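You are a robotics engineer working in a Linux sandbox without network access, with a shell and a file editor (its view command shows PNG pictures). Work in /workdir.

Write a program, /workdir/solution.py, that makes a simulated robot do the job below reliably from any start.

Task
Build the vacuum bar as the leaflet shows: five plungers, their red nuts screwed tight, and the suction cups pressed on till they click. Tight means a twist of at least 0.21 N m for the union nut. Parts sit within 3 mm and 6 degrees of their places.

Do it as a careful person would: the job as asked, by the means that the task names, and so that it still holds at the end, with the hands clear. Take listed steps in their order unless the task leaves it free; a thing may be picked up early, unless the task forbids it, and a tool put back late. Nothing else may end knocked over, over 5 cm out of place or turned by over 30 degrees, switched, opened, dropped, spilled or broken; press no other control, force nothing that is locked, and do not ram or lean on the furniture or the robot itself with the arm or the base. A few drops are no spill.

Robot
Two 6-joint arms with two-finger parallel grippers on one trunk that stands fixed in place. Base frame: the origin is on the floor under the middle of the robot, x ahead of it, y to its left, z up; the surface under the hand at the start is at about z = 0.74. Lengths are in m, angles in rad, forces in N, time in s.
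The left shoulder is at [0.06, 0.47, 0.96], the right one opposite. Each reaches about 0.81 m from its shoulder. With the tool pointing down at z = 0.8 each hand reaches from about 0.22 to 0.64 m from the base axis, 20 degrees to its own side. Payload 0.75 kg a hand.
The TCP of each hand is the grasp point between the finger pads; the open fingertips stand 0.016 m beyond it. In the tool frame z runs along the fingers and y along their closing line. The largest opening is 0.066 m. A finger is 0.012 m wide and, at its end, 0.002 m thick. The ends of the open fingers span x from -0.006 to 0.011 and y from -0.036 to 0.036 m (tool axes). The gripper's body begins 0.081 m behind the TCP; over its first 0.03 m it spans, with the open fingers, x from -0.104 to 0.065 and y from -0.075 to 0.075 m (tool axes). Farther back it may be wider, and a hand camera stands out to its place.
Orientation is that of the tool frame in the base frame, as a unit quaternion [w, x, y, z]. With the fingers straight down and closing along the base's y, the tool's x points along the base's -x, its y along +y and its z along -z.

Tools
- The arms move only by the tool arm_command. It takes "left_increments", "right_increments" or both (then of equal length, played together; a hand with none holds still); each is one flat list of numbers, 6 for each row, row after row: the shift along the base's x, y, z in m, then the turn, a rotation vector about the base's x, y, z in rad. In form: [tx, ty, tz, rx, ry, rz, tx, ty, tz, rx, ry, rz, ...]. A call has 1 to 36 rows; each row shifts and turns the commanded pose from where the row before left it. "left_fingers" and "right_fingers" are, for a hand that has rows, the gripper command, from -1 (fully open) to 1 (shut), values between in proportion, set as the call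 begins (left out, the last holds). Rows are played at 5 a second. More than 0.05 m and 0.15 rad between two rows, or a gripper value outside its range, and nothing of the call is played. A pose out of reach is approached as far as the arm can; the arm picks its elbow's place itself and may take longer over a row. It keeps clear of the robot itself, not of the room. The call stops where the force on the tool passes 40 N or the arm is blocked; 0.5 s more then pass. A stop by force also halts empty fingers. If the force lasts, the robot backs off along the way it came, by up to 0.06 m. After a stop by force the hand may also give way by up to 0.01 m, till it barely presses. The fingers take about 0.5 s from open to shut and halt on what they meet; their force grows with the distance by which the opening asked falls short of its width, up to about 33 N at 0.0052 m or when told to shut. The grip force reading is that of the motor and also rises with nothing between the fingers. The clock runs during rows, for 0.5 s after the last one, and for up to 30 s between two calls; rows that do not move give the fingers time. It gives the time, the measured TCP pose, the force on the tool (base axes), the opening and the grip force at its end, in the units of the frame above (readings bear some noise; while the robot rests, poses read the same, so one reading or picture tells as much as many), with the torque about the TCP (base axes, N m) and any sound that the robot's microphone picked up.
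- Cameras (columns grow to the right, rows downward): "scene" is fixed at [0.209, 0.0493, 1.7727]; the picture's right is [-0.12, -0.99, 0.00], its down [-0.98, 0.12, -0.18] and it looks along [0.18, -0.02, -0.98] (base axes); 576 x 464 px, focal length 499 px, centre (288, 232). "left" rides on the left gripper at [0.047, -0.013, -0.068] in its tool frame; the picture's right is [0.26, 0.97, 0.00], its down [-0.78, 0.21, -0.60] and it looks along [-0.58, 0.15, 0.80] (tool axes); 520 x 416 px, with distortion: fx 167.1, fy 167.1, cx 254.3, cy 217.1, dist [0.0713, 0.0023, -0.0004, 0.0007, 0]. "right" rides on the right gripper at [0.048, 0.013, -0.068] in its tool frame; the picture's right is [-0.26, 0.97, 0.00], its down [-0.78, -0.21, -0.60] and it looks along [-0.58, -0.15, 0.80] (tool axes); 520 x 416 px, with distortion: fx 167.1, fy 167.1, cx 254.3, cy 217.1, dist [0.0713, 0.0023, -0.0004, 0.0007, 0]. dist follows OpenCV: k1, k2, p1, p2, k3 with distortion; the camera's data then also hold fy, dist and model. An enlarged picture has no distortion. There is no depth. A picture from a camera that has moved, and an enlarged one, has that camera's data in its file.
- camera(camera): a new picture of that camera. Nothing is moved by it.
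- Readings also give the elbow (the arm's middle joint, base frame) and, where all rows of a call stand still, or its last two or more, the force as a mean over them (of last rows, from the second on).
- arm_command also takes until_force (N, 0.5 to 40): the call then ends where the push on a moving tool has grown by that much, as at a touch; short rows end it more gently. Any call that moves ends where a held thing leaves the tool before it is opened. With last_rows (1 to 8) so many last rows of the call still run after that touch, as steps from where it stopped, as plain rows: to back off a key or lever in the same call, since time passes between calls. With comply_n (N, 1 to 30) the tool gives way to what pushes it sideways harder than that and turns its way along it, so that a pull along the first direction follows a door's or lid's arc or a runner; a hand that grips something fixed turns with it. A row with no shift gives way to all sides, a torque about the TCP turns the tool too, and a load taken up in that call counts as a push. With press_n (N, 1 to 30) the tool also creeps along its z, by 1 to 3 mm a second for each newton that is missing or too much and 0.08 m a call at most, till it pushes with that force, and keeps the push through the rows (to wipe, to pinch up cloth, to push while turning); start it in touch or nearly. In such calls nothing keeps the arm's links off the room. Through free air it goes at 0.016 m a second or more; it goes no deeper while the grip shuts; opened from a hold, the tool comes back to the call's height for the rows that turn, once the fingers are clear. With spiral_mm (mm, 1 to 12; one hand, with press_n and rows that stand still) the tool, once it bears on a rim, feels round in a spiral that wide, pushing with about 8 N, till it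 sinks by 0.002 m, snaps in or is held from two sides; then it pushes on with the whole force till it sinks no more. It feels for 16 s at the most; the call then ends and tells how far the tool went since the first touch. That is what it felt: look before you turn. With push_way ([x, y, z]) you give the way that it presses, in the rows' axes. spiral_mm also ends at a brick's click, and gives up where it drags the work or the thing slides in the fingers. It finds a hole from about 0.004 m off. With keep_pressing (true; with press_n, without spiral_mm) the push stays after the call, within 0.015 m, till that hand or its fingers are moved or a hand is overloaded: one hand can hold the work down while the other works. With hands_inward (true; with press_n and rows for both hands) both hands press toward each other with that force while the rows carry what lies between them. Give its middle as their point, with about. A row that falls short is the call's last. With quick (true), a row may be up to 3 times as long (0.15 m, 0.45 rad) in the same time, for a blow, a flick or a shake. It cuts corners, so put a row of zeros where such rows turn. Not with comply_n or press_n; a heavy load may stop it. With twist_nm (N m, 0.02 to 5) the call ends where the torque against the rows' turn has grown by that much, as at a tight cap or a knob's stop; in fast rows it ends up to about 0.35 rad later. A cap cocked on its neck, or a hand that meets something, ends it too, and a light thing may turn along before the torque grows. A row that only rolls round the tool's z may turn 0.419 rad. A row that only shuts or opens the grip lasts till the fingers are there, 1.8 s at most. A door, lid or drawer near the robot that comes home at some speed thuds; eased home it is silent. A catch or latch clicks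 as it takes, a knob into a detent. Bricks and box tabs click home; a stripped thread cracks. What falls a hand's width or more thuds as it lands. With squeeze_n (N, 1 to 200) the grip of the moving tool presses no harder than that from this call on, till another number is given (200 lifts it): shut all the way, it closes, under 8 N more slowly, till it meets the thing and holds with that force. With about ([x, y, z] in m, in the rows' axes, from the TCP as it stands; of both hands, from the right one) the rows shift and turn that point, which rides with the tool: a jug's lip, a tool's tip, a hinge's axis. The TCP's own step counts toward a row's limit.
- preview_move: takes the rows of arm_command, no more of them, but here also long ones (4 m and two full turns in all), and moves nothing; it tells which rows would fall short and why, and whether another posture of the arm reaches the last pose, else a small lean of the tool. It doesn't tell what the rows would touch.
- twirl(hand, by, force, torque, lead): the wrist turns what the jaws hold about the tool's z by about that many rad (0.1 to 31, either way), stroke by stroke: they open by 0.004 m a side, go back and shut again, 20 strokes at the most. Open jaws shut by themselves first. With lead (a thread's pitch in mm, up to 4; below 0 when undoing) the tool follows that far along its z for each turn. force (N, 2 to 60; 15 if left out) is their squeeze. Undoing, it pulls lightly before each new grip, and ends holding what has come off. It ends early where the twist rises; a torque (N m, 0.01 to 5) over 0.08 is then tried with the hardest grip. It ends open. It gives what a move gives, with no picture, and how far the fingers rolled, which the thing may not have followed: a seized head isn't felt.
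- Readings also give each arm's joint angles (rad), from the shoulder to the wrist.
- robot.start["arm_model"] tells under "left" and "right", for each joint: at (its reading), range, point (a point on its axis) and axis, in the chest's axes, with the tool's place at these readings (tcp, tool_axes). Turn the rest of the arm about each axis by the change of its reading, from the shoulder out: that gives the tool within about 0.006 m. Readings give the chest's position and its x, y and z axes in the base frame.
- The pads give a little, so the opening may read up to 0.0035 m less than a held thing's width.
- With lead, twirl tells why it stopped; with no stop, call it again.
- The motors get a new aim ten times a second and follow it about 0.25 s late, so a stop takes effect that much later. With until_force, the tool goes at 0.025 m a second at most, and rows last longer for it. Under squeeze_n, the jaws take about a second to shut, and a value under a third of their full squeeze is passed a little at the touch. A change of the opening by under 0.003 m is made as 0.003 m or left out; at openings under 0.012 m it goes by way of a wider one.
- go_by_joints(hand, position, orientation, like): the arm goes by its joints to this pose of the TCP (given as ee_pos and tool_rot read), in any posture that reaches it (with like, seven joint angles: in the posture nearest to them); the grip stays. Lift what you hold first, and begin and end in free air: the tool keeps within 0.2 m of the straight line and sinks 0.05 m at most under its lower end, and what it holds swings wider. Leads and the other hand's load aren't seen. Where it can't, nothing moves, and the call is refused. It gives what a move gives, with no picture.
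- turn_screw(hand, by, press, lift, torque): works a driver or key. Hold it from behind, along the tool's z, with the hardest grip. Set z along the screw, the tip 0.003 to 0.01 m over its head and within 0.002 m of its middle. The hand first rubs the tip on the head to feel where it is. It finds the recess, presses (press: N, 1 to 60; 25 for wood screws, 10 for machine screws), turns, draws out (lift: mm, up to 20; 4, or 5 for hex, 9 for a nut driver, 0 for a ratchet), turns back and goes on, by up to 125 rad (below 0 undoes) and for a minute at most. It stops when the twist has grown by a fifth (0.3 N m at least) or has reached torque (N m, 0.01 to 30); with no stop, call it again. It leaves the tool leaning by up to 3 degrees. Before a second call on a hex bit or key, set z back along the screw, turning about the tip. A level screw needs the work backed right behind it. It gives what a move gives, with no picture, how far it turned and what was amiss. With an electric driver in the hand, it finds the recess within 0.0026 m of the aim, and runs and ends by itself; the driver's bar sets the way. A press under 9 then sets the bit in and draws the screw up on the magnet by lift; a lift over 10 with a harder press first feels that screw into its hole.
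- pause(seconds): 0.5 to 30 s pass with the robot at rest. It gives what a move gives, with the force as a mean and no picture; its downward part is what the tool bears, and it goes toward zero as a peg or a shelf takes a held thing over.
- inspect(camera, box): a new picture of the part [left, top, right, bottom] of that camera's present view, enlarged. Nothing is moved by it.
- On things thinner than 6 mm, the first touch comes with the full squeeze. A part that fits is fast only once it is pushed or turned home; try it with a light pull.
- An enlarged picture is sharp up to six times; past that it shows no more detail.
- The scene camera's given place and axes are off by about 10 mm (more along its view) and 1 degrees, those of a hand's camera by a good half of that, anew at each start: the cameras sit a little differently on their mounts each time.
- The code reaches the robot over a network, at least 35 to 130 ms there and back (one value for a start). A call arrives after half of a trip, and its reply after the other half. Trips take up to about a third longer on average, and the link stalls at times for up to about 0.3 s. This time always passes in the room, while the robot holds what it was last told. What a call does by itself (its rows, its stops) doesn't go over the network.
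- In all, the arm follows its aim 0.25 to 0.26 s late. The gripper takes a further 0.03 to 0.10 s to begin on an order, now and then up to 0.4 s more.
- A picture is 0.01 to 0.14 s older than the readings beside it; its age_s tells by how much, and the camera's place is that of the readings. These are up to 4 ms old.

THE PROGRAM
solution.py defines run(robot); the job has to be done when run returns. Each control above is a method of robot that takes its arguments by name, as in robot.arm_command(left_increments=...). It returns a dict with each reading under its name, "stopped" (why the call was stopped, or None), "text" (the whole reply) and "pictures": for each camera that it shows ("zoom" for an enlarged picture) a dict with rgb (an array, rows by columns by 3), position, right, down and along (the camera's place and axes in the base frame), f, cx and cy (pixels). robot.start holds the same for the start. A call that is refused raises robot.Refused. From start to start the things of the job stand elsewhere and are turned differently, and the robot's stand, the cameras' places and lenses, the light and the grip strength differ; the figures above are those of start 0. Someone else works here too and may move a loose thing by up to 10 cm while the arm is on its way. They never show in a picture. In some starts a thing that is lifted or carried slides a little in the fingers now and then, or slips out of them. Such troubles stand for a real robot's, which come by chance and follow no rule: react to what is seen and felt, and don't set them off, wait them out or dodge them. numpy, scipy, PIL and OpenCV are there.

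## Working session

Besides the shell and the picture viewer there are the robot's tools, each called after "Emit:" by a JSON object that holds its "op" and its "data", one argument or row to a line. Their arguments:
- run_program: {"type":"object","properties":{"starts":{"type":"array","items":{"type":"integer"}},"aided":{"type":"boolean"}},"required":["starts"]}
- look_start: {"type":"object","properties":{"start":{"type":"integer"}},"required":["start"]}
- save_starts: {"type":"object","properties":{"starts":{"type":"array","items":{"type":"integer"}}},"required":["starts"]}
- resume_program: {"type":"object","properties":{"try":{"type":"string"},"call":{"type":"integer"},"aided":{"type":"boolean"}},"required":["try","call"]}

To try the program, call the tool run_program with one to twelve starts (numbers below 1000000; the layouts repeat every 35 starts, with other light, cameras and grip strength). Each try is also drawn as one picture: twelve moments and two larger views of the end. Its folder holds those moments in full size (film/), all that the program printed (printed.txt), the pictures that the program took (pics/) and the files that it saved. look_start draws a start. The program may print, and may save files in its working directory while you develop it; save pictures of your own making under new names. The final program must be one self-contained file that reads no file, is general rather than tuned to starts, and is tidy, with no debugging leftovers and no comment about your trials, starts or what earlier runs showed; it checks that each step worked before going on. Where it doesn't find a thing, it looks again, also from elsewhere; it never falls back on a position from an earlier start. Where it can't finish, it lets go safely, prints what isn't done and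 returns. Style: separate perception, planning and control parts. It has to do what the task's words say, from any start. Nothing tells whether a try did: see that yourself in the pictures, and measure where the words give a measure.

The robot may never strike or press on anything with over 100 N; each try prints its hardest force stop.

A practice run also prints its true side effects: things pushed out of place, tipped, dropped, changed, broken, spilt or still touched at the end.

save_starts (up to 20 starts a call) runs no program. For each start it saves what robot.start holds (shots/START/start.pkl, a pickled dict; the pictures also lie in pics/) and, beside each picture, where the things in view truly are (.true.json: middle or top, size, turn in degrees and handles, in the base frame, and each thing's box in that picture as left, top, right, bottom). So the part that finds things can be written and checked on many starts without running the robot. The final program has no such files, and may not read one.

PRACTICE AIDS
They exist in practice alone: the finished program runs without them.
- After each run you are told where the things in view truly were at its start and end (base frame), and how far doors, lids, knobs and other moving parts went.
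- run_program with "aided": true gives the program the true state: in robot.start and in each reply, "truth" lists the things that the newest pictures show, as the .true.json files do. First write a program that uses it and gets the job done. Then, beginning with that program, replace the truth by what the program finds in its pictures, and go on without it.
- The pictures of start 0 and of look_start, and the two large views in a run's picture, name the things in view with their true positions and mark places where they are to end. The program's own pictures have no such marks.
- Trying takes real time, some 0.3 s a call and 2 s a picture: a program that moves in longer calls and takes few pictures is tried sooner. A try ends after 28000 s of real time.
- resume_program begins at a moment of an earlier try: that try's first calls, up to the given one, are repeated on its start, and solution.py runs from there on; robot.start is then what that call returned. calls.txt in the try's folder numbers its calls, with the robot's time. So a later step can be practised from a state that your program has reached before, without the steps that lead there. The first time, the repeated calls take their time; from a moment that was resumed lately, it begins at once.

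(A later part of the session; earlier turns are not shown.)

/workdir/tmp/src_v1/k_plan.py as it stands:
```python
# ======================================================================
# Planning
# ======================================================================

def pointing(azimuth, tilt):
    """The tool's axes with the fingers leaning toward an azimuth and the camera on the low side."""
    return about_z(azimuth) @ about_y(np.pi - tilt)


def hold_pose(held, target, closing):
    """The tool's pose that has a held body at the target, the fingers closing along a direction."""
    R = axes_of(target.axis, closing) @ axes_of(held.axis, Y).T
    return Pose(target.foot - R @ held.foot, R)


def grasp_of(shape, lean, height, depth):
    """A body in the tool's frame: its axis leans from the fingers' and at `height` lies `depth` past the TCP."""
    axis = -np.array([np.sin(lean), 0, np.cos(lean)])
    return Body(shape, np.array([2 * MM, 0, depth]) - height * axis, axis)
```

```bash
cd /workdir && cat src/h_world.py src/i_eye.py
```

```text
class Part:
    """A loose part. Its slots in the world's state hold x, y, its foot's level, and the table's height."""

    def __init__(self, shape, slots, axis):
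        self.shape, self.slots, self.axis = shape, slots, axis

    def body(self, state):
        x, y, level, table = state[self.slots]
        return Body(self.shape, [x, y, table + level], self.axis)


class Fitting:
    """A socket or a part on it. Its slots hold the bar's x, y and yaw, and the table's height."""

    def __init__(self, shape, slots, number, level):
        self.shape, self.slots, self.number, self.level = shape, slots, number, level

    def body(self, state):
        x, y, yaw, table = state[self.slots]
        return Body(self.shape, [x, y, table + BAR_TOP + self.level] + (self.number - 2) * SOCKET_PITCH * heading(yaw))

    def bearing(self, shape, level):
        """A part on the same socket."""
        return Fitting(shape, self.slots, self.number, level)


class World:
    """A Kalman filter over the errors of the arms and cameras and the places of the things.

    Each arm has joint offsets, sag under its own weight, a camera that sits a little
    off its mount, and the rounding of its readings, which is drawn anew with each move.
    """
    OFFSET, SAG, MOUNT, ROUNDING = (np.arange(6) + 6 * k for k in range(4))
    GATE = 20  # squared deviations beyond which a sighting is not of the thing expected

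    def __init__(self, arms):
        self.arms = arms
        self.state, self.cover = np.zeros(0), np.zeros((0, 0))
        spread = np.r_[np.array([1.3, 0.9, 0.9, 2.5, 2.2, 3.5]) * DEG, np.array([0, 1, 2, 8, 8, 0.1]) * 1e-3,
                       [7 * MM] * 3, [0.5 * DEG] * 3, [0.6e-3] * 6]
        self.slots = {name: self.extend(np.zeros(24), spread) for name in arms}
        self.table = self.extend([TABLE_Z], [1 * MM])[0]
        self.bar = self.extend([0.5, 0, np.pi / 2], [1, 1, 1])
        self.bar_known = False
        self.loose = []
        self.stacks = [[Fitting(SOCKET, np.r_[self.bar, self.table], number, 0.0)] for number in range(5)]
        self.floor_views = []  # (arm's name, joint angles, mask of the bare table) of each wide picture

    def extend(self, values, spread):
        slots = len(self.state) + np.arange(len(values))
        self.state, self.cover = np.r_[self.state, values], np.pad(self.cover, (0, len(values)))
        self.reset(slots, values, spread)
        return slots

    def reset(self, slots, values, spread):
        """Forgets all that was known of some quantities, and starts them afresh."""
        self.state[slots] = values
        self.cover[slots, :] = self.cover[:, slots] = 0
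        self.loosen(slots, spread)

    def loosen(self, slots, spread):
        self.cover[slots, slots] += np.square(spread)

    def add_part(self, body, spread):
        slots = self.extend(body.foot - self.table_z * UP, [spread, spread, 0])
        self.loose.append(Part(body.shape, np.r_[slots, self.table], body.axis))
        return self.loose[-1]

    def parts(self, shape):
        return [part for part in self.loose if part.shape is shape]

    def missing(self, shape):
        """How many parts of a kind are neither fitted nor known to lie anywhere."""
        fitted = sum(fitting.shape is shape for stack in self.stacks for fitting in stack)
        return max(len(self.stacks) - fitted - len(self.parts(shape)), 0)

    def unsettle(self, thing, spread):
        """Allows for a thing having been moved."""
        self.loosen(thing.slots[:3], [spread, spread, spread / 0.2 * isinstance(thing, Fitting)])

    @property
    def table_z(self):
        return self.state[self.table]

    def body(self, thing):
        return thing.body(self.state)

    def things(self):
        """All round things: the loose parts, the sockets and what is on them."""
        return self.loose + [fitting for stack in self.stacks for fitting in stack if self.bar_known]

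    def bodies(self, without=()):
        return [self.body(thing) for thing in self.things() if thing not in without]

    def bar_frame(self):
        x, y, yaw = self.state[self.bar]
        return Pose([x, y, self.table_z], about_z(yaw))

    def note_move(self, name, travel):
        self.reset(self.slots[name][self.ROUNDING], 0, np.full(6, 0.6e-3))
        self.loosen(self.slots[name][self.OFFSET], 0.4e-3 * np.sqrt(np.abs(travel)))

    def joint_errors(self, name, angles):
        """How far the joints truly stand from their readings."""
        own = self.state[self.slots[name]]
        return own[self.OFFSET] + own[self.SAG] * self.arms[name].load(angles) + own[self.ROUNDING]

    def offsets(self, name):
        return self.state[self.slots[name][self.OFFSET]]

    def mount(self, name):
        return self.arms[name].mount.nudged(self.state[self.slots[name][self.MOUNT]])

    def tool(self, name, angles):
        return self.arms[name].pose(angles + self.joint_errors(name, angles))

    def camera(self, name, angles):
        return self.tool(name, angles) @ self.mount(name)

    def predict(self, name, angles, things):
        """Where a camera should see the marks of some things, and how that depends on the state.

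        A sighting is (x / z, y / z, log z) in the camera's frame.
        """
        arm, own = self.arms[name], self.slots[name]
        tool, points, axes = arm.chain(angles + self.joint_errors(name, angles))
        camera, load = tool @ self.mount(name), arm.load(angles)
        sightings, slopes = [], []
        for thing in things:
            mark = self.body(thing).mark
            x, y, z = seen = camera.into(mark)
            z = max(z, 0.01)
            moves = np.zeros((len(self.state), 3))
            by_joint = np.cross(mark - points, axes) @ camera.R
            moves[own] = np.r_[by_joint, by_joint * load[:, None], -np.eye(3), np.cross(seen, np.eye(3)), by_joint]
            for slot in thing.slots:
                nudged = self.state.copy()
                nudged[slot] += 1e-5
                moves[slot] = (thing.body(nudged).mark - mark) @ camera.R / 1e-5
            sightings.append([x / z, y / z, np.log(z)])
            slopes.append(np.array([[1, 0, -x / z], [0, 1, -y / z], [0, 0, 1]]) @ moves.T / z)
        return np.ravel(sightings), np.vstack(slopes)

    def doubt(self, name, angles, thing):
        """How far across the line of sight a thing may be from where it is expected (one deviation)."""
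        sighting, slopes = self.predict(name, angles, [thing])
        return np.exp(sighting[2]) * np.sqrt(np.linalg.eigvalsh(slopes[:2] @ self.cover @ slopes[:2].T)[-1])

    def match(self, name, angles, things, fits):
        """The largest set of (thing, fit) pairs that agree with the estimate and with each other."""
        if not things or not fits:
            return []
        sightings, slopes = self.predict(name, angles, things)
        slopes = slopes[np.arange(len(slopes)) % 3 < 2]
        seen = np.array([fit.sighting[:2] for fit in fits])
        noise = 4 * np.mean([fit.spread[0] for fit in fits]) ** 2 * np.eye(2)
        alike = np.array([[thing.shape is fit.body.shape for fit in fits] for thing in things])

        def surprises(expected, cover):
            own = np.einsum("iaib->iab", cover.reshape(len(things), 2, -1, 2)) + noise
            gaps = seen - expected[:, None]
            return np.where(alike, np.einsum("ija,iab,ijb->ij", gaps, np.linalg.inv(own), gaps), np.inf)

        def grow(i, j, expected, cover):
            pairs, cost, table = [], 0, surprises(expected, cover)
            while table[i, j] < self.GATE:
                pairs, cost, rows = pairs + [(i, j)], cost + table[i, j] - self.GATE, slice(2 * i, 2 * i + 2)
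                gain = cover[:, rows] @ np.linalg.inv(cover[rows, rows] + noise)
                expected = expected + (gain @ (seen[j] - expected[i])).reshape(-1, 2)
                cover = cover - gain @ cover[rows]
                table = surprises(expected, cover)
                for taken_thing, taken_fit in pairs:
                    table[taken_thing] = table[:, taken_fit] = np.inf
                i, j = np.unravel_index(table.argmin(), table.shape)
            return cost, pairs

        start = sightings.reshape(-1, 3)[:, :2], slopes @ self.cover @ slopes.T
        _, best = min([grow(i, j, *start) for i, j in np.argwhere(surprises(*start) < self.GATE)], default=(0, []))
        return [(things[i], fits[j]) for i, j in best]

    def update(self, name, angles, pairs):
        """Takes in the (thing, fit) pairs of one picture."""
        if not pairs:
            return
        things, fits = zip(*pairs)
        seen = np.concatenate([fit.sighting for fit in fits])
        noise = np.diag(np.concatenate([fit.spread for fit in fits]) ** 2)
        before = self.state
        for _ in range(3):
            expected, slopes = self.predict(name, angles, things)
            gain = np.linalg.solve(slopes @ self.cover @ slopes.T + noise, slopes @ self.cover).T
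            self.state = before + gain @ (seen - expected + slopes @ (self.state - before))
        self.shrink(gain, slopes, noise)

    def take_mount(self, name, change, information):
        """Takes in a measurement of a camera's place on its hand."""
        slots = self.slots[name][self.MOUNT]
        slopes, noise = np.eye(len(self.state))[slots], np.linalg.inv(information)
        gain = np.linalg.solve(slopes @ self.cover @ slopes.T + noise, slopes @ self.cover).T
        self.state = self.state + gain @ (change - self.state[slots])
        self.shrink(gain, slopes, noise)

    def shrink(self, gain, slopes, noise):
        keep = np.eye(len(self.state)) - gain @ slopes
        self.cover = keep @ self.cover @ keep.T + gain @ noise @ gain.T


class Eye:
    """Looks through one hand's camera, and tells the world what it sees."""
    GOOD = 0.45  # the score from which a fit is believed

    def __init__(self, robot, world, hand):
        self.robot, self.world, self.hand = robot, world, hand
        self.lens = hand.arm.wide_view
        self.gains = white_balance(self.lens)

    def wide(self):
        return View(self.robot.camera(camera=self.hand.name)["pictures"][self.hand.name])

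    def zoom(self, points, margin):
        """An enlarged picture of some points (camera's frame) and a margin round them."""
        points = np.asarray(points)
        pixels = self.lens.project(np.vstack([points + margin * way for way in (X, Y, -X, -Y)]))
        low, high, size = pixels.min(0), pixels.max(0), self.lens.size
        half = size / 2 * np.clip(np.max((high - low) / size), 1 / 6, 0.7)
        middle = np.clip((low + high) / 2, half, size - half)
        box = [int(round(value)) for value in np.r_[middle - half, middle + half]]
        return View(self.robot.inspect(camera=self.hand.name, box=box)["pictures"]["zoom"])

    def zoom_on(self, bodies, margin):
        ends = [body.point(height) for body in bodies for height in (0, body.shape.height)]
        return self.zoom(ends, max(body.shape.radius for body in bodies) + margin)

    def expected(self, thing):
        """The body of a thing, in the camera's frame."""
        return self.world.body(thing).seen_from(self.hand.camera)

    def in_hand(self):
        """What the fingers hold, in the camera's frame."""
        return [self.hand.held.seen_from(self.world.mount(self.hand.name))] if self.hand.held else []

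    def screen(self, bodies=()):
        """A test for the points behind the fingers, the bar or some bodies (all in the camera's frame)."""
        tests = [finger_shadow(self.world.mount(self.hand.name), self.hand.gap)] + [body.hides for body in bodies]
        if self.world.bar_known:
            tests.append(bar_shadow(self.hand.camera.inverse() @ self.world.bar_frame()))
        return lambda points: np.any([test(points) for test in tests], axis=0)

    def screen_for(self, thing):
        """A test for the points of a thing that anything else hides."""
        camera, sight = self.hand.camera, unit(self.expected(thing).mark)
        others = [body.seen_from(camera) for body in self.world.bodies([thing])]
        return self.screen([body for body in others if length(cross(sight, body.mark)) < 0.06] + self.in_hand())

    def believable(self, fit, share=0.5):
        return fit is not None and fit.score > self.GOOD and fit.share > share

    def tell(self, pairs):
        self.world.update(self.hand.name, self.hand.angles, pairs)

    def calibrate(self):
        """Measures the camera's place on the hand by the fingers, at two openings."""
        shots, nominal = [], self.hand.arm.mount
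        for gap in (20 * MM, MAX_GAP):
            self.hand.grip(gap, rest=3)
            tips = nominal.into(np.vstack([finger_corners(self.hand.gap, side, back=20) for side in (-1, 1)]))
            shots += [(self.wide(), self.hand.gap), (self.zoom(tips, 14 * MM), self.hand.gap)]
        score, change, information = max((fit_mount(shots, nominal, np.r_[0, 0, depth, 0, 0, 0])
                                          for depth in (-12 * MM, 0, 12 * MM)), key=lambda fit: fit[0])
        if score > 0.5:
            self.world.take_mount(self.hand.name, change, information / 4)
        return score > 0.5

    def sight_bar(self, view):
        """Finds the bar in a wide view, and measures it by its sockets or what tops them."""
        world, camera = self.world, self.hand.camera
        rough = find_bar(view, camera, Colours(view, self.gains), world.table_z)
        if rough is None:
            return False
        state, tops = world.state.copy(), [stack[-1] for stack in world.stacks]
        state[world.bar] = rough
        fingers = finger_shadow(world.mount(self.hand.name), self.hand.gap)
        fits = [locate(view, [top.body(state).seen_from(camera)], 14 * MM, 5 * MM, hidden=fingers) for top in tops]
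        pairs = [pair for pair in zip(tops, fits) if self.believable(pair[1], 0.7)]
        if len(pairs) < 2:
            return False
        tops, fits = map(list, zip(*pairs))
        if not world.bar_known or len(world.match(self.hand.name, self.hand.angles, tops, fits)) < 2:
            world.reset(world.bar, rough, [0.02, 0.02, 0.1])
        world.bar_known = True
        self.tell(world.match(self.hand.name, self.hand.angles, tops, fits))
        return True

    def scan(self, with_bar=False):
        """Measures the known things in a wide view, and takes a closer look at any new ones."""
        world, view = self.world, self.wide()
        if with_bar or not world.bar_known:
            self.sight_bar(view)
        camera, hidden, colours = self.hand.camera, self.screen(self.in_hand()), Colours(view, self.gains)
        leads = find_leads(view, camera, colours, world.table_z)
        sockets = [stack[0] for stack in world.stacks if world.bar_known and len(stack) == 1]
        guesses = [resting(shape, camera, point, world.table_z, [(UP, 0)])[0]
                   for shape, point in leads if shape is not PLUNGER] + [world.body(socket) for socket in sockets]
        fits = [locate(view, [guess.seen_from(camera)], (12 if guess.shape is SOCKET else 4) * MM, 5 * MM,
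                       hidden=hidden) for guess in guesses]
        fits = [fit for fit in fits if self.believable(fit, 0.8)]
        self.tell(world.match(self.hand.name, self.hand.angles, world.loose + sockets, fits))
        world.floor_views.append((self.hand.name, self.hand.angles, colours.table | colours.red | colours.blue))
        for fit in fits:
            shape = fit.body.shape
            if shape is not SOCKET and not self.explained(shape, fit.body.point(shape.spot)):
                self.adopt(fit)
        for shape, point in leads:
            if world.missing(shape) and not self.explained(shape, camera.into(point)):
                self.examine(shape, camera.into(point))

    def explained(self, shape, point):
        """Whether a spot of colour (camera's frame) belongs to a known thing."""
        camera = self.hand.camera
        bodies = [body.seen_from(camera) for body in self.world.bodies()] + self.in_hand()
        known = [body.point(shape.spot) for body in bodies if body.shape is shape]
        return any(length(cross(unit(point), other)) < 0.018 for other in known)

    def examine(self, shape, point):
        """Enlarges a spot of colour (camera's frame), and adopts the part if it is one, however it lies."""
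        camera, table_z = self.hand.camera, self.world.table_z
        view, hidden = self.zoom([point], 55 * MM if shape is PLUNGER else 32 * MM), self.screen()
        ends = [(UP, 0)] + [(-UP, shape.height)] * (shape is not PLUNGER)
        sides = [shape.on_side(azimuth) for azimuth in np.arange(0, 360, 10) * DEG]
        fits = []
        for poses, lean in ((ends, 0.0), (sides, 3 * DEG)):
            guesses = [body.seen_from(camera) for body in resting(shape, camera, camera.out(point), table_z, poses)]
            fits.append(locate(view, guesses, 4 * MM, 4 * MM, lean, hidden))
        fits = [fit for fit in fits if self.believable(fit)]
        if fits:
            self.adopt(max(fits, key=lambda fit: fit.score))

    def adopt(self, fit):
        """Enters a part that lies on the table into the world."""
        shape, camera = fit.body.shape, self.hand.camera
        seen = fit.body.placed_by(camera)
        if seen.lying:
            axis, level = shape.on_side(azimuth_of(seen.axis))
        else:
            axis, level = (UP, 0) if seen.axis[2] > 0 else (-UP, shape.height)
        mark = on_level(camera, fit.body.mark, self.world.table_z + level + shape.mark * axis[2])
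        self.tell([(self.world.add_part(Body.at_mark(shape, mark, axis), 0.05), fit)])

    def shows(self, thing):
        """Whether enough of a thing should be in view for measuring it."""
        return Outline(self.lens, self.expected(thing), self.screen_for(thing)).share > 0.35

    def sight(self, thing, view=None):
        """Measures a known thing closely. False if it isn't seen where it should be."""
        world, guess, lying = self.world, self.expected(thing), self.world.body(thing).lying
        reach = np.clip(3 * world.doubt(self.hand.name, self.hand.angles, thing), 6 * MM, 12 * MM)
        fit = locate(view or self.zoom_on([guess], reach), [guess], reach, 2 * MM, lying * 4 * DEG,
                     self.screen_for(thing))
        if not self.believable(fit, 0.15):
            return False
        if lying:
            thing.axis, _ = thing.shape.on_side(azimuth_of(self.hand.camera.R @ fit.body.axis))
        if not world.match(self.hand.name, self.hand.angles, [thing], [fit]):
            world.unsettle(thing, 10 * MM)
        self.tell([(thing, fit)])
        return True

    def sight_held(self, view=None, blockers=()):
        """Measures how the held part sits in the fingers. False if it isn't seen there."""
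        mount, held = self.world.mount(self.hand.name), self.hand.held
        view = view or self.zoom_on(self.in_hand(), 8 * MM)
        hidden = self.screen([self.expected(thing) for thing in blockers])
        for turns, reach in (([0], 3 * MM), (np.arange(-40, 41, 8) * DEG, 9 * MM)):
            guesses = [held.placed_by(Pose(np.zeros(3), np.eye(3)).turned(turn * Y, PINCH)) for turn in turns]
            fit = locate(view, [guess.seen_from(mount) for guess in guesses], reach, reach / 2, 3 * DEG, hidden)
            if self.believable(fit, 0.25):
                self.hand.held = fit.body.placed_by(mount)
                return True
        return False

    def sight_both(self, thing):
        """Measures the held part and a thing on the bar in one picture. False unless the thing is seen."""
        view = self.zoom_on(self.in_hand() + [self.expected(thing)], 4 * MM)
        self.sight_held(view, [thing])
        return self.sight(thing, view)

    def seat_of(self, fitting, lowest, highest):
        """The level and the tilt with which a part is seen on its socket. None if it isn't seen there."""
        below = self.world.stacks[fitting.number][0 if fitting.shape is PLUNGER else 1]
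        places = [fitting.bearing(fitting.shape, level) for level in np.arange(lowest, highest + 4 * MM, 4 * MM)]
        view = self.zoom_on([self.expected(thing) for thing in (below, places[0], places[-1])], 4 * MM)
        self.sight(below, view)
        fit = locate(view, [self.expected(place) for place in places], 4 * MM, 1.5 * MM,
                     4 * DEG * (fitting.shape is CUP), self.screen_for(fitting))
        if not self.believable(fit, 0.25):
            return None
        camera, socket = self.hand.camera, self.world.body(fitting.bearing(SOCKET, 0.0))
        ray, to_socket = camera.R @ fit.body.foot, socket.foot - camera.p
        miss = ray * (to_socket[:2] @ ray[:2]) / (ray[:2] @ ray[:2]) - to_socket
        return (miss[2], angle_between(camera.R @ fit.body.axis, UP)) if length(miss[:2]) < 4 * MM else None
```

```bash
cd /workdir && cat src/k_plan.py src/m_control.py
```

```text
# ======================================================================
# Planning: grasps and obstacles
# ======================================================================

HEADROOM = 0.15  # above the table: what the hand and its load keep to on their way
FINGER_ROOM = 16 * MM  # by which the fingers open wider than a part
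PINCH = np.array([2.5, 0, 11.5]) * MM  # where the fingers take a part, in the tool's frame


def pointing(azimuth, tilt):
    """The tool's axes with the fingers leaning toward an azimuth and the camera on the low side."""
    return about_z(azimuth) @ about_y(np.pi - tilt)


def grasp_of(shape, lean, pinch=PINCH):
    """A body in the tool's frame whose axis leans by some angle from the fingers'."""
    axis = -np.array([np.sin(lean), 0, np.cos(lean)])
    return Body(shape, pinch - shape.grip_height * axis, axis)


def lean_of(held):
    return float(np.arctan2(-held.axis[0], -held.axis[2]))


def hold_pose(held, target, closing):
    """The tool's pose that has a held body at the target, the fingers closing toward an azimuth."""
    R = axes_of(target.axis, heading(closing)) @ axes_of(held.axis, Y).T
    return Pose(target.foot - R @ held.foot, R)


def above_table(pose, table_z):
    """The pose, raised if the fingertips would touch the table."""
    tips = pose.out(np.vstack([finger_corners(0, side, back=0) for side in (-1, 1)]))
    return pose.shifted(max(table_z + 0.8 * MM - tips[:, 2].min(), 0) * UP)


def block(xs, ys, zs, spacing):
    """Points that fill a box, given in millimetres."""
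    lines = [np.linspace(low, high, int(np.ceil((high - low) / spacing)) + 1) for low, high in (xs, ys, zs)]
    return np.array(list(itertools.product(*lines))) * MM


HAND_BODY = np.vstack([block((-25, 25), (-78, 78), (-105, -81), 13),  # the fingers' rail
                       block((25, 63), (-23, 23), (-90, -70), 10),  # the camera
                       block((-104, -55), (-25, 25), (-140, -92), 13),  # the motor
                       block((-30, 30), (-30, 30), (-225, -105), 25)])


def finger_points(gap):
    points = np.vstack([block((max(-2 - 0.345 * back, -28), min(8 + 0.204 * back, 28)),
                              (0.09 * back, min(1.6 + 0.432 * back, 30)), (16 - back, 16 - back), 10)
                        for back in (0, 6, 12, 19, 27, 35, 44, 53, 62, 72, 84)]) + gap / 2 * Y
    return np.vstack([points, points * [1, -1, 1]])


class Obstacles:
    """How high things stand on the table, cell by cell."""
    CELL, CORNER, SIZE = 2 * MM, np.array([0.0, -0.66]), (450, 720)
    MARGINS = np.array([4, 6, 8, 12, 16]) * MM
    FLAT_THINGS = 20 * MM  # the height taken for whatever else covers the table

    def __init__(self, world, ground, without=()):
        self.table_z = world.table_z
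        self.heights = ground.copy()
        rims = [(body.point(height), radius, np.hypot(*body.axis[:2]))
                for body in world.bodies(without) for radius, height in body.shape.rims]
        for middle, radius, tilt in rims:
            self.raise_to(middle + radius * np.array([heading(turn) for turn in np.arange(12) * np.pi / 6]),
                          middle[2] + radius * tilt - self.table_z)
        self.ceilings = [cv2.dilate(self.heights, disc(margin / self.CELL)) + margin for margin in self.MARGINS]

    @classmethod
    def cells(cls, points):
        """The rows and columns of some points."""
        cells = np.clip(np.round((points[..., :2] - cls.CORNER) / cls.CELL), 0, np.subtract(cls.SIZE, 1)).astype(int)
        return cells[..., 0], cells[..., 1]

    @classmethod
    def grid(cls, z, stride=1):
        places = np.moveaxis(np.mgrid[:cls.SIZE[0]:stride, :cls.SIZE[1]:stride], 0, -1) * cls.CELL + cls.CORNER
        return np.dstack([places, np.full(places.shape[:2], z)])

    @classmethod
    def ground(cls, world):
        """The heights of the bar and of all that isn't a part; -1 where the table is bare."""
        coarse = cls.grid(world.table_z, 2)
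        bare = np.zeros(coarse.shape[:2], bool)
        for name, angles, mask in world.floor_views:
            camera = world.camera(name, angles)
            near = ~bare & (np.linalg.norm(coarse - camera.p, axis=-1) < 0.45)
            bare[near] = share_in(world.arms[name].wide_view, camera, mask, coarse[near][:, None]) > 0
        covered = np.uint8(~bare).repeat(2, 0).repeat(2, 1)
        covered &= cv2.dilate(cv2.erode(covered, disc(14 * MM / cls.CELL)), disc(20 * MM / cls.CELL))
        along, beyond, _ = np.moveaxis(world.bar_frame().into(cls.grid(0)) * [1, -1, 1], -1, 0)
        inward = cv2.distanceTransform(covered, cv2.DIST_L2, 3) * cls.CELL
        leaflet = (beyond > 0.15) * (np.abs(along) < 0.35) * np.clip(2.5 * (inward - 20 * MM), 0, 0.25)
        heights = np.where(covered, cls.FLAT_THINGS + leaflet * world.bar_known, -1)
        heights[(np.abs(np.abs(along) - 151 * MM) < 16 * MM) & (np.abs(beyond) < 46 * MM)] = cls.FLAT_THINGS
        heights[(np.abs(along) < 185 * MM) & (np.abs(beyond) < 21 * MM)] = BAR_TOP
        return heights.astype(np.float32)

    def raise_to(self, outline, height):
        rows, columns = self.cells(outline)
        patch = self.heights[rows.min():rows.max() + 1, columns.min():columns.max() + 1]
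        corners = np.int32(np.c_[columns - columns.min(), rows - rows.min()])
        inside = cv2.fillConvexPoly(np.zeros(patch.shape, np.uint8), corners, 1) > 0
        patch[inside] = np.maximum(patch[inside], height)

    def clearance(self, poses, gap):
        """The margin by which the hand, in each of an array of poses, clears everything."""
        points = np.vstack([HAND_BODY, finger_points(gap)]) @ np.swapaxes(poses.R, -1, -2) + poses.p[:, None]
        cells, levels = self.cells(points), points[..., 2] - self.table_z
        passed = np.sum([np.all(levels > ceiling[cells], 1) for ceiling in self.ceilings], 0)
        over_table = np.maximum(levels[:, :len(HAND_BODY)].min(1) - 5 * MM, 0)
        return np.minimum(np.r_[0, self.MARGINS][passed], over_table)

    def room(self):
        """Each cell's distance from the nearest thing or edge of the table."""
        return cv2.distanceTransform(np.uint8(self.heights < 0), cv2.DIST_L2, 3) * self.CELL


# ======================================================================
# Planning: which hand takes which part where
# ======================================================================

class Planner:
    """Weighs the ways of holding and carrying things."""
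    LEANS = np.arange(-180, 180, 5) * DEG
    CLOSINGS = np.arange(-180, 180, 5) * DEG
    MAX_TILT = 52 * DEG
    REGRASP = 6.0  # the cost of setting a part down on the way
    HOPELESS = 1e3

    def __init__(self, world):
        self.world = world
        self.mapped, self.heights = None, None
        self.unrest = 0.0  # chance in the costs, so that a way that failed isn't chosen for ever
        self.chance = np.random.default_rng(0)

    @property
    def ground(self):
        known = len(self.world.floor_views), tuple(np.round(self.world.state[self.world.bar] / [1, 1, 5] / MM))
        if known != self.mapped:
            self.mapped, self.heights = known, Obstacles.ground(self.world)
        return self.heights

    def obstacles(self, without=()):
        return Obstacles(self.world, self.ground, without)

    def route(self, name, start, goal, held):
        """Joint angles that lead from above one pose to above another, over everything between."""
        arm = self.world.arms[name]
        ceiling = self.world.table_z + np.maximum(cv2.dilate(self.ground, disc(8)), HEADROOM)
        load = [held.foot, held.point(held.shape.height)] if held else []
        points = np.vstack([HAND_BODY, finger_points(MAX_GAP / 2)] + load)

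        def over(pose):
            outer = pose.out(points)
            return arm.within_reach(pose.shifted(max(np.max(ceiling[Obstacles.cells(outer)] - outer[:, 2]), 0) * UP))

        first, last = arm.angles(over(start)), arm.angles(over(goal))
        path = np.linspace(first, last, int(np.max(np.abs(last - first) / [1, 1, 1, 2, 2, 2]) / 0.068) + 2)
        for angles in itertools.chain(path[1:-1], path[1:-1]):
            angles[:3] = arm.angles(over(arm.pose(angles)))[:3]
        return path

    def closings(self, body):
        return azimuth_of(body.axis) + np.array([-0.5, 0.5]) * np.pi if body.lying else self.CLOSINGS

    def costs(self, name, body, obstacles, rise, leans=LEANS, pinch=PINCH):
        """The cost of holding a body, by lean and closing direction. The hand has to be able to rise from there."""
        arm, shape = self.world.arms[name], body.shape
        outer = np.array([axes_of(body.axis, heading(closing)) for closing in self.closings(body)])
        inner = np.array([axes_of(grasp_of(shape, lean).axis, Y).T for lean in leans])
        R = outer @ inner[:, None]
        poses = Pose(body.point(shape.grip_height) - R @ pinch, R)
        angles = arm.angles(poses)
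        readings = angles - self.world.offsets(name)
        span = np.maximum(*(np.linalg.norm(arm.stretch(poses.shifted(step * UP)), axis=-1) for step in (0, rise)))
        tilt = np.arccos(np.clip(-R[..., 2, 2], -1, 1))
        usable = ((tilt < self.MAX_TILT) & (span < arm.reach) & (span > 0.2)
                  & (readings[..., 4] > 0.35) & (np.abs(readings[..., 3]) < 1.9)
                  & np.all((readings > arm.limits[:, 0] + 0.12) & (readings < arm.limits[:, 1] - 0.12), -1))
        clearance = np.zeros(usable.shape)
        clearance[usable] = obstacles.clearance(Pose(poses.p[usable], R[usable]), shape.grip_width + FINGER_ROOM)
        cost = ((tilt / (28 * DEG)) ** 2 * np.where(R[..., 2, 0] > 0, 2, 1)
                + 0.5 * readings[..., 3] ** 2 + 0.1 * readings[..., 5] ** 4 / 4
                + 5 * np.maximum(0.7 - readings[..., 4], 0) ** 2
                + np.maximum(1 + (span - arm.reach) / 0.025, 0) ** 2
                + 8 * (1 - clearance / Obstacles.MARGINS[-1]) ** 2
                + self.unrest * self.chance.random(usable.shape[0])[:, None])
        return np.where(clearance >= Obstacles.MARGINS[0], cost, np.inf)

    def task(self, target):
        """For a loose part, a part to be fitted or a resting body: the body, its obstacles and the rise."""
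        if isinstance(target, Body):
            return target, self.obstacles(), 0.04
        if isinstance(target, Part):
            return self.world.body(target), self.obstacles([target]), 0.04
        stack = self.world.stacks[target.number]
        top = max(fitting.level + fitting.shape.height for fitting in stack)
        return self.world.body(target), self.obstacles(stack), top - target.level + 0.015

    def table(self, body, obstacles, rise):
        """The least cost of holding a body, by hand and lean."""
        return np.array([self.costs(name, body, obstacles, rise).min(1) for name in HANDS])

    def closing(self, name, target, lean):
        """The best closing direction for a hand that holds the target at a lean."""
        body, obstacles, rise = self.task(target)
        costs = self.costs(name, body, obstacles, rise, [lean])[0]
        if np.isinf(costs.min()):
            raise Mishap(f"the {name} hand has no room for the {body.shape.name}")
        return self.closings(body)[costs.argmin()]

    def rests(self, shape, obstacles, lying):
        """Some bodies at free places where a part could be set down."""
        room, places = obstacles.room(), Obstacles.grid(self.world.table_z)
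        far = np.array([np.linalg.norm((places - arm.shoulder)[..., :2], axis=-1) for arm in self.world.arms.values()])
        spots = []
        for distances in (far.max(0), far[0], far[1]):
            merit = np.where(room > 32 * MM, 2 * np.minimum(room, 0.06) - np.abs(distances - 0.42), -np.inf)
            for _ in range(4):
                if np.isfinite(merit.max()):
                    spots.append(places[np.unravel_index(merit.argmax(), merit.shape)])
                    merit[np.linalg.norm(places - spots[-1], axis=-1) < 0.06] = -np.inf
        poses = [(UP, 0)] + [shape.on_side(azimuth) for azimuth in np.arange(0, 360, 30) * DEG if lying]
        return [Body(shape, spot + level * UP - shape.height / 2 * axis * [1, 1, 0], axis)
                for spot in spots for axis, level in poses]

    def nearest_rest(self, name, held):
        """The easiest place for a hand to get rid of what it holds."""
        obstacles = self.obstacles()
        rests = self.rests(held.shape, obstacles, lying=abs(lean_of(held)) > 45 * DEG)
        return min(rests, key=lambda body: self.costs(name, body, obstacles, 0.04, [lean_of(held)]).min())

    def next_move(self, shape, stacks):
        """What to carry next: (hand's name, lean, part, the fitting it becomes or the body it rests as)."""
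        parts, obstacles = self.world.parts(shape), self.obstacles()
        fittings = [stack[0].bearing(shape, shape.home) for stack in stacks]
        rests = self.rests(shape, obstacles, not all(self.world.body(part).upright for part in parts))
        targets = fittings + rests
        sources = np.array([self.table(*self.task(part)) for part in parts])
        tables = np.array([self.table(*self.task(fitting)) for fitting in fittings]
                          + [self.table(body, obstacles, 0.04) for body in rests])
        steps = np.array([(table + tables).min((1, 2)) for table in tables[len(fittings):]]).reshape(-1, len(targets))
        onward = np.full((len(targets), len(fittings)), np.inf)  # from each target on to each socket
        np.fill_diagonal(onward, 0)
        for _ in range(3):
            onward[len(fittings):] = self.REGRASP + (steps[..., None] + onward).min(1)
        ways = (sources[:, None] + tables).min((2, 3))[..., None] + onward  # by part, first target and socket
        totals = np.minimum(ways.min(1), self.HOPELESS)
        pairs = [pair for pair in zip(*linear_sum_assignment(totals)) if totals[pair] < self.HOPELESS]
        if not pairs:
            raise Mishap(f"no {shape.name} can be brought to a free socket")
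        part, socket = max(pairs, key=lambda pair: tables[pair[1]].min() - 0.3 * sources[pair[0]].min())
        target = ways[part, :, socket].argmin()
        hand, lean = np.unravel_index((sources[part] + tables[target]).argmin(), tables[target].shape)
        return HANDS[hand], self.LEANS[lean], parts[part], targets[target]

    def strokes(self, nut):
        """How to screw a nut down: (hand's name, grasp, the closing directions of one stroke)."""
        stack = self.world.stacks[nut.number]
        body, obstacles = self.world.body(nut.bearing(NUT, NUT.home)), self.obstacles(stack)
        best = 0, None
        for name, lean in itertools.product(HANDS, np.arange(0, 51, 5) * DEG):
            pinch = PINCH if lean else PINCH * [0.3, 1, 1]
            usable = np.isfinite(self.costs(name, body, obstacles, 0.02, [lean], pinch)[0])
            for last in np.flatnonzero(usable & ~np.roll(usable, 1)):
                count = np.roll(usable, -last).argmin()
                merit = (count - 1) * (1 - lean / (100 * DEG))
                if merit > best[0]:
                    closings = self.CLOSINGS[last] + np.arange(count)[::-1] * (self.CLOSINGS[1] - self.CLOSINGS[0])
                    best = merit, (name, grasp_of(NUT, lean, pinch), closings)
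        if best[1] is None:
            raise Mishap("no hand can turn the nut")
        return best[1]


# ======================================================================
# Control: one arm
# ======================================================================

class Hand:
    """Moves one arm. The poses that it takes and tells are true ones, as the world has them.

    Friction makes each joint trail its aim. The hand keeps track of that lead, and
    puts it on the other side whenever a joint is to turn back.
    """
    PLAY = np.array([2.5, 11, 6, 5, 5, 2.5]) * 1e-3
    ROWS_PER_CALL = 36

    def __init__(self, robot, world, name):
        self.robot, self.world, self.name = robot, world, name
        self.arm = world.arms[name]
        self.reply = robot.start
        self.lead = np.zeros(6)
        self.held = None  # the body in the fingers, in the tool's frame

    def reading(self, key):
        return np.array(self.reply[f"{self.name}_{key}"])

    @property
    def angles(self):
        return self.reading("joint angles")[Arm.JOINTS] * self.arm.mirror

    @property
    def gap(self):
        return float(self.reading("finger_gap"))

    @property
    def pose(self):
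        return self.world.tool(self.name, self.angles)

    @property
    def camera(self):
        return self.world.camera(self.name, self.angles)

    @property
    def twist(self):
        """The torque with which the fingers turn something clockwise about the upright."""
        fingers = self.pose.R[:, 2]
        return float(self.reading("wrist_torque") @ fingers / fingers[2])

    def heard(self, sound):
        return sound in str(self.reply.get("heard", ""))

    def command(self, rows, gap=None, **options):
        options[f"{self.name}_increments"] = [float(value) for value in np.ravel(rows)]
        if gap is not None:
            options[f"{self.name}_fingers"] = float(np.clip(1 - 2 * gap / MAX_GAP, -1, 1))
        before, self.reply = self.angles, self.robot.arm_command(**options)
        self.world.note_move(self.name, self.angles - before)

    def grip(self, gap, rest=3, **options):
        self.command(np.zeros((rest, 6)), gap, **options)

    def rows(self, first, second):
        """Rows that take the aim from one set of joint angles to another, by way of those between."""
        step = self.arm.pose(first).step_to(self.arm.pose(second))
        if length(step[:3]) < 0.048 and length(step[3:]) < 0.148 and np.abs(second - first).max() < 0.2:
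            return [step]
        middle = (first + second) / 2
        return self.rows(first, middle) + self.rows(middle, second)

    def play(self, path, rest=0, push=None, **options):
        """Follows a path of true joint angles. False if it ended early, as asked or for want of reach.

        With a push (newtons, downward) the tool is expected to touch something. What the
        joints then fall short by is kept in mind, so that the next move takes it off again.
        """
        steps = np.array([self.angles] + [angles - self.world.joint_errors(self.name, angles) for angles in path])
        strain = self.arm.strain(steps[-1], -(push or 0) * UP)
        leads = [self.lead]
        for step in np.diff(steps, axis=0):
            leads.append(np.clip(leads[-1] + 8 * step + strain, -self.PLAY, self.PLAY))
        aims = steps + leads
        aims[1:] += strain
        rows = [row for pair in zip(aims, aims[1:]) for row in self.rows(*pair)] + [np.zeros(6)] * rest
        for first in range(0, len(rows), self.ROWS_PER_CALL):
            self.command(rows[first:first + self.ROWS_PER_CALL], **options)
            stopped = self.reply["stopped"]
            if stopped or "out of reach" in self.reply["text"]:
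                self.lead = np.zeros(6)
                if stopped and "twist_nm" not in options:
                    raise Mishap(f"the {self.name} arm stopped: {stopped}")
                return False
        self.lead = aims[-1] - self.angles
        if push is None:
            moved = np.abs(steps[-1] - steps[0]) > 0.03
            self.lead = np.where(moved, leads[-1], np.clip(self.lead, -self.PLAY, self.PLAY))
        return True

    def line(self, start, goal, pace=0.03):
        """Joint angles along a straight way, at most `pace` apart, and closer toward the end."""
        step = start.step_to(goal)
        count = int(1.5 * max(length(step[:3]) / pace, length(step[3:]) / 0.11)) + 1
        shares = np.sin(np.linspace(0, np.pi / 2, count + 1)[1:])
        return [self.arm.angles(self.arm.within_reach(start.toward(goal, share))) for share in shares]

    def move(self, pose, pace=0.03, **options):
        return self.play(self.line(self.pose, pose, pace), **options)

    def miss(self, pose, point):
        """By how much a point of the tool falls short of where a pose would have it."""
        return pose.out(point) - self.pose.out(point)

    def settle(self, pose, tolerance, point=PINCH, tries=4):
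        """Goes to a pose, and corrects till a point of the tool is within the tolerance."""
        for _ in range(tries):
            if length(self.miss(pose, point)) < tolerance:
                break
            self.move(pose)
```

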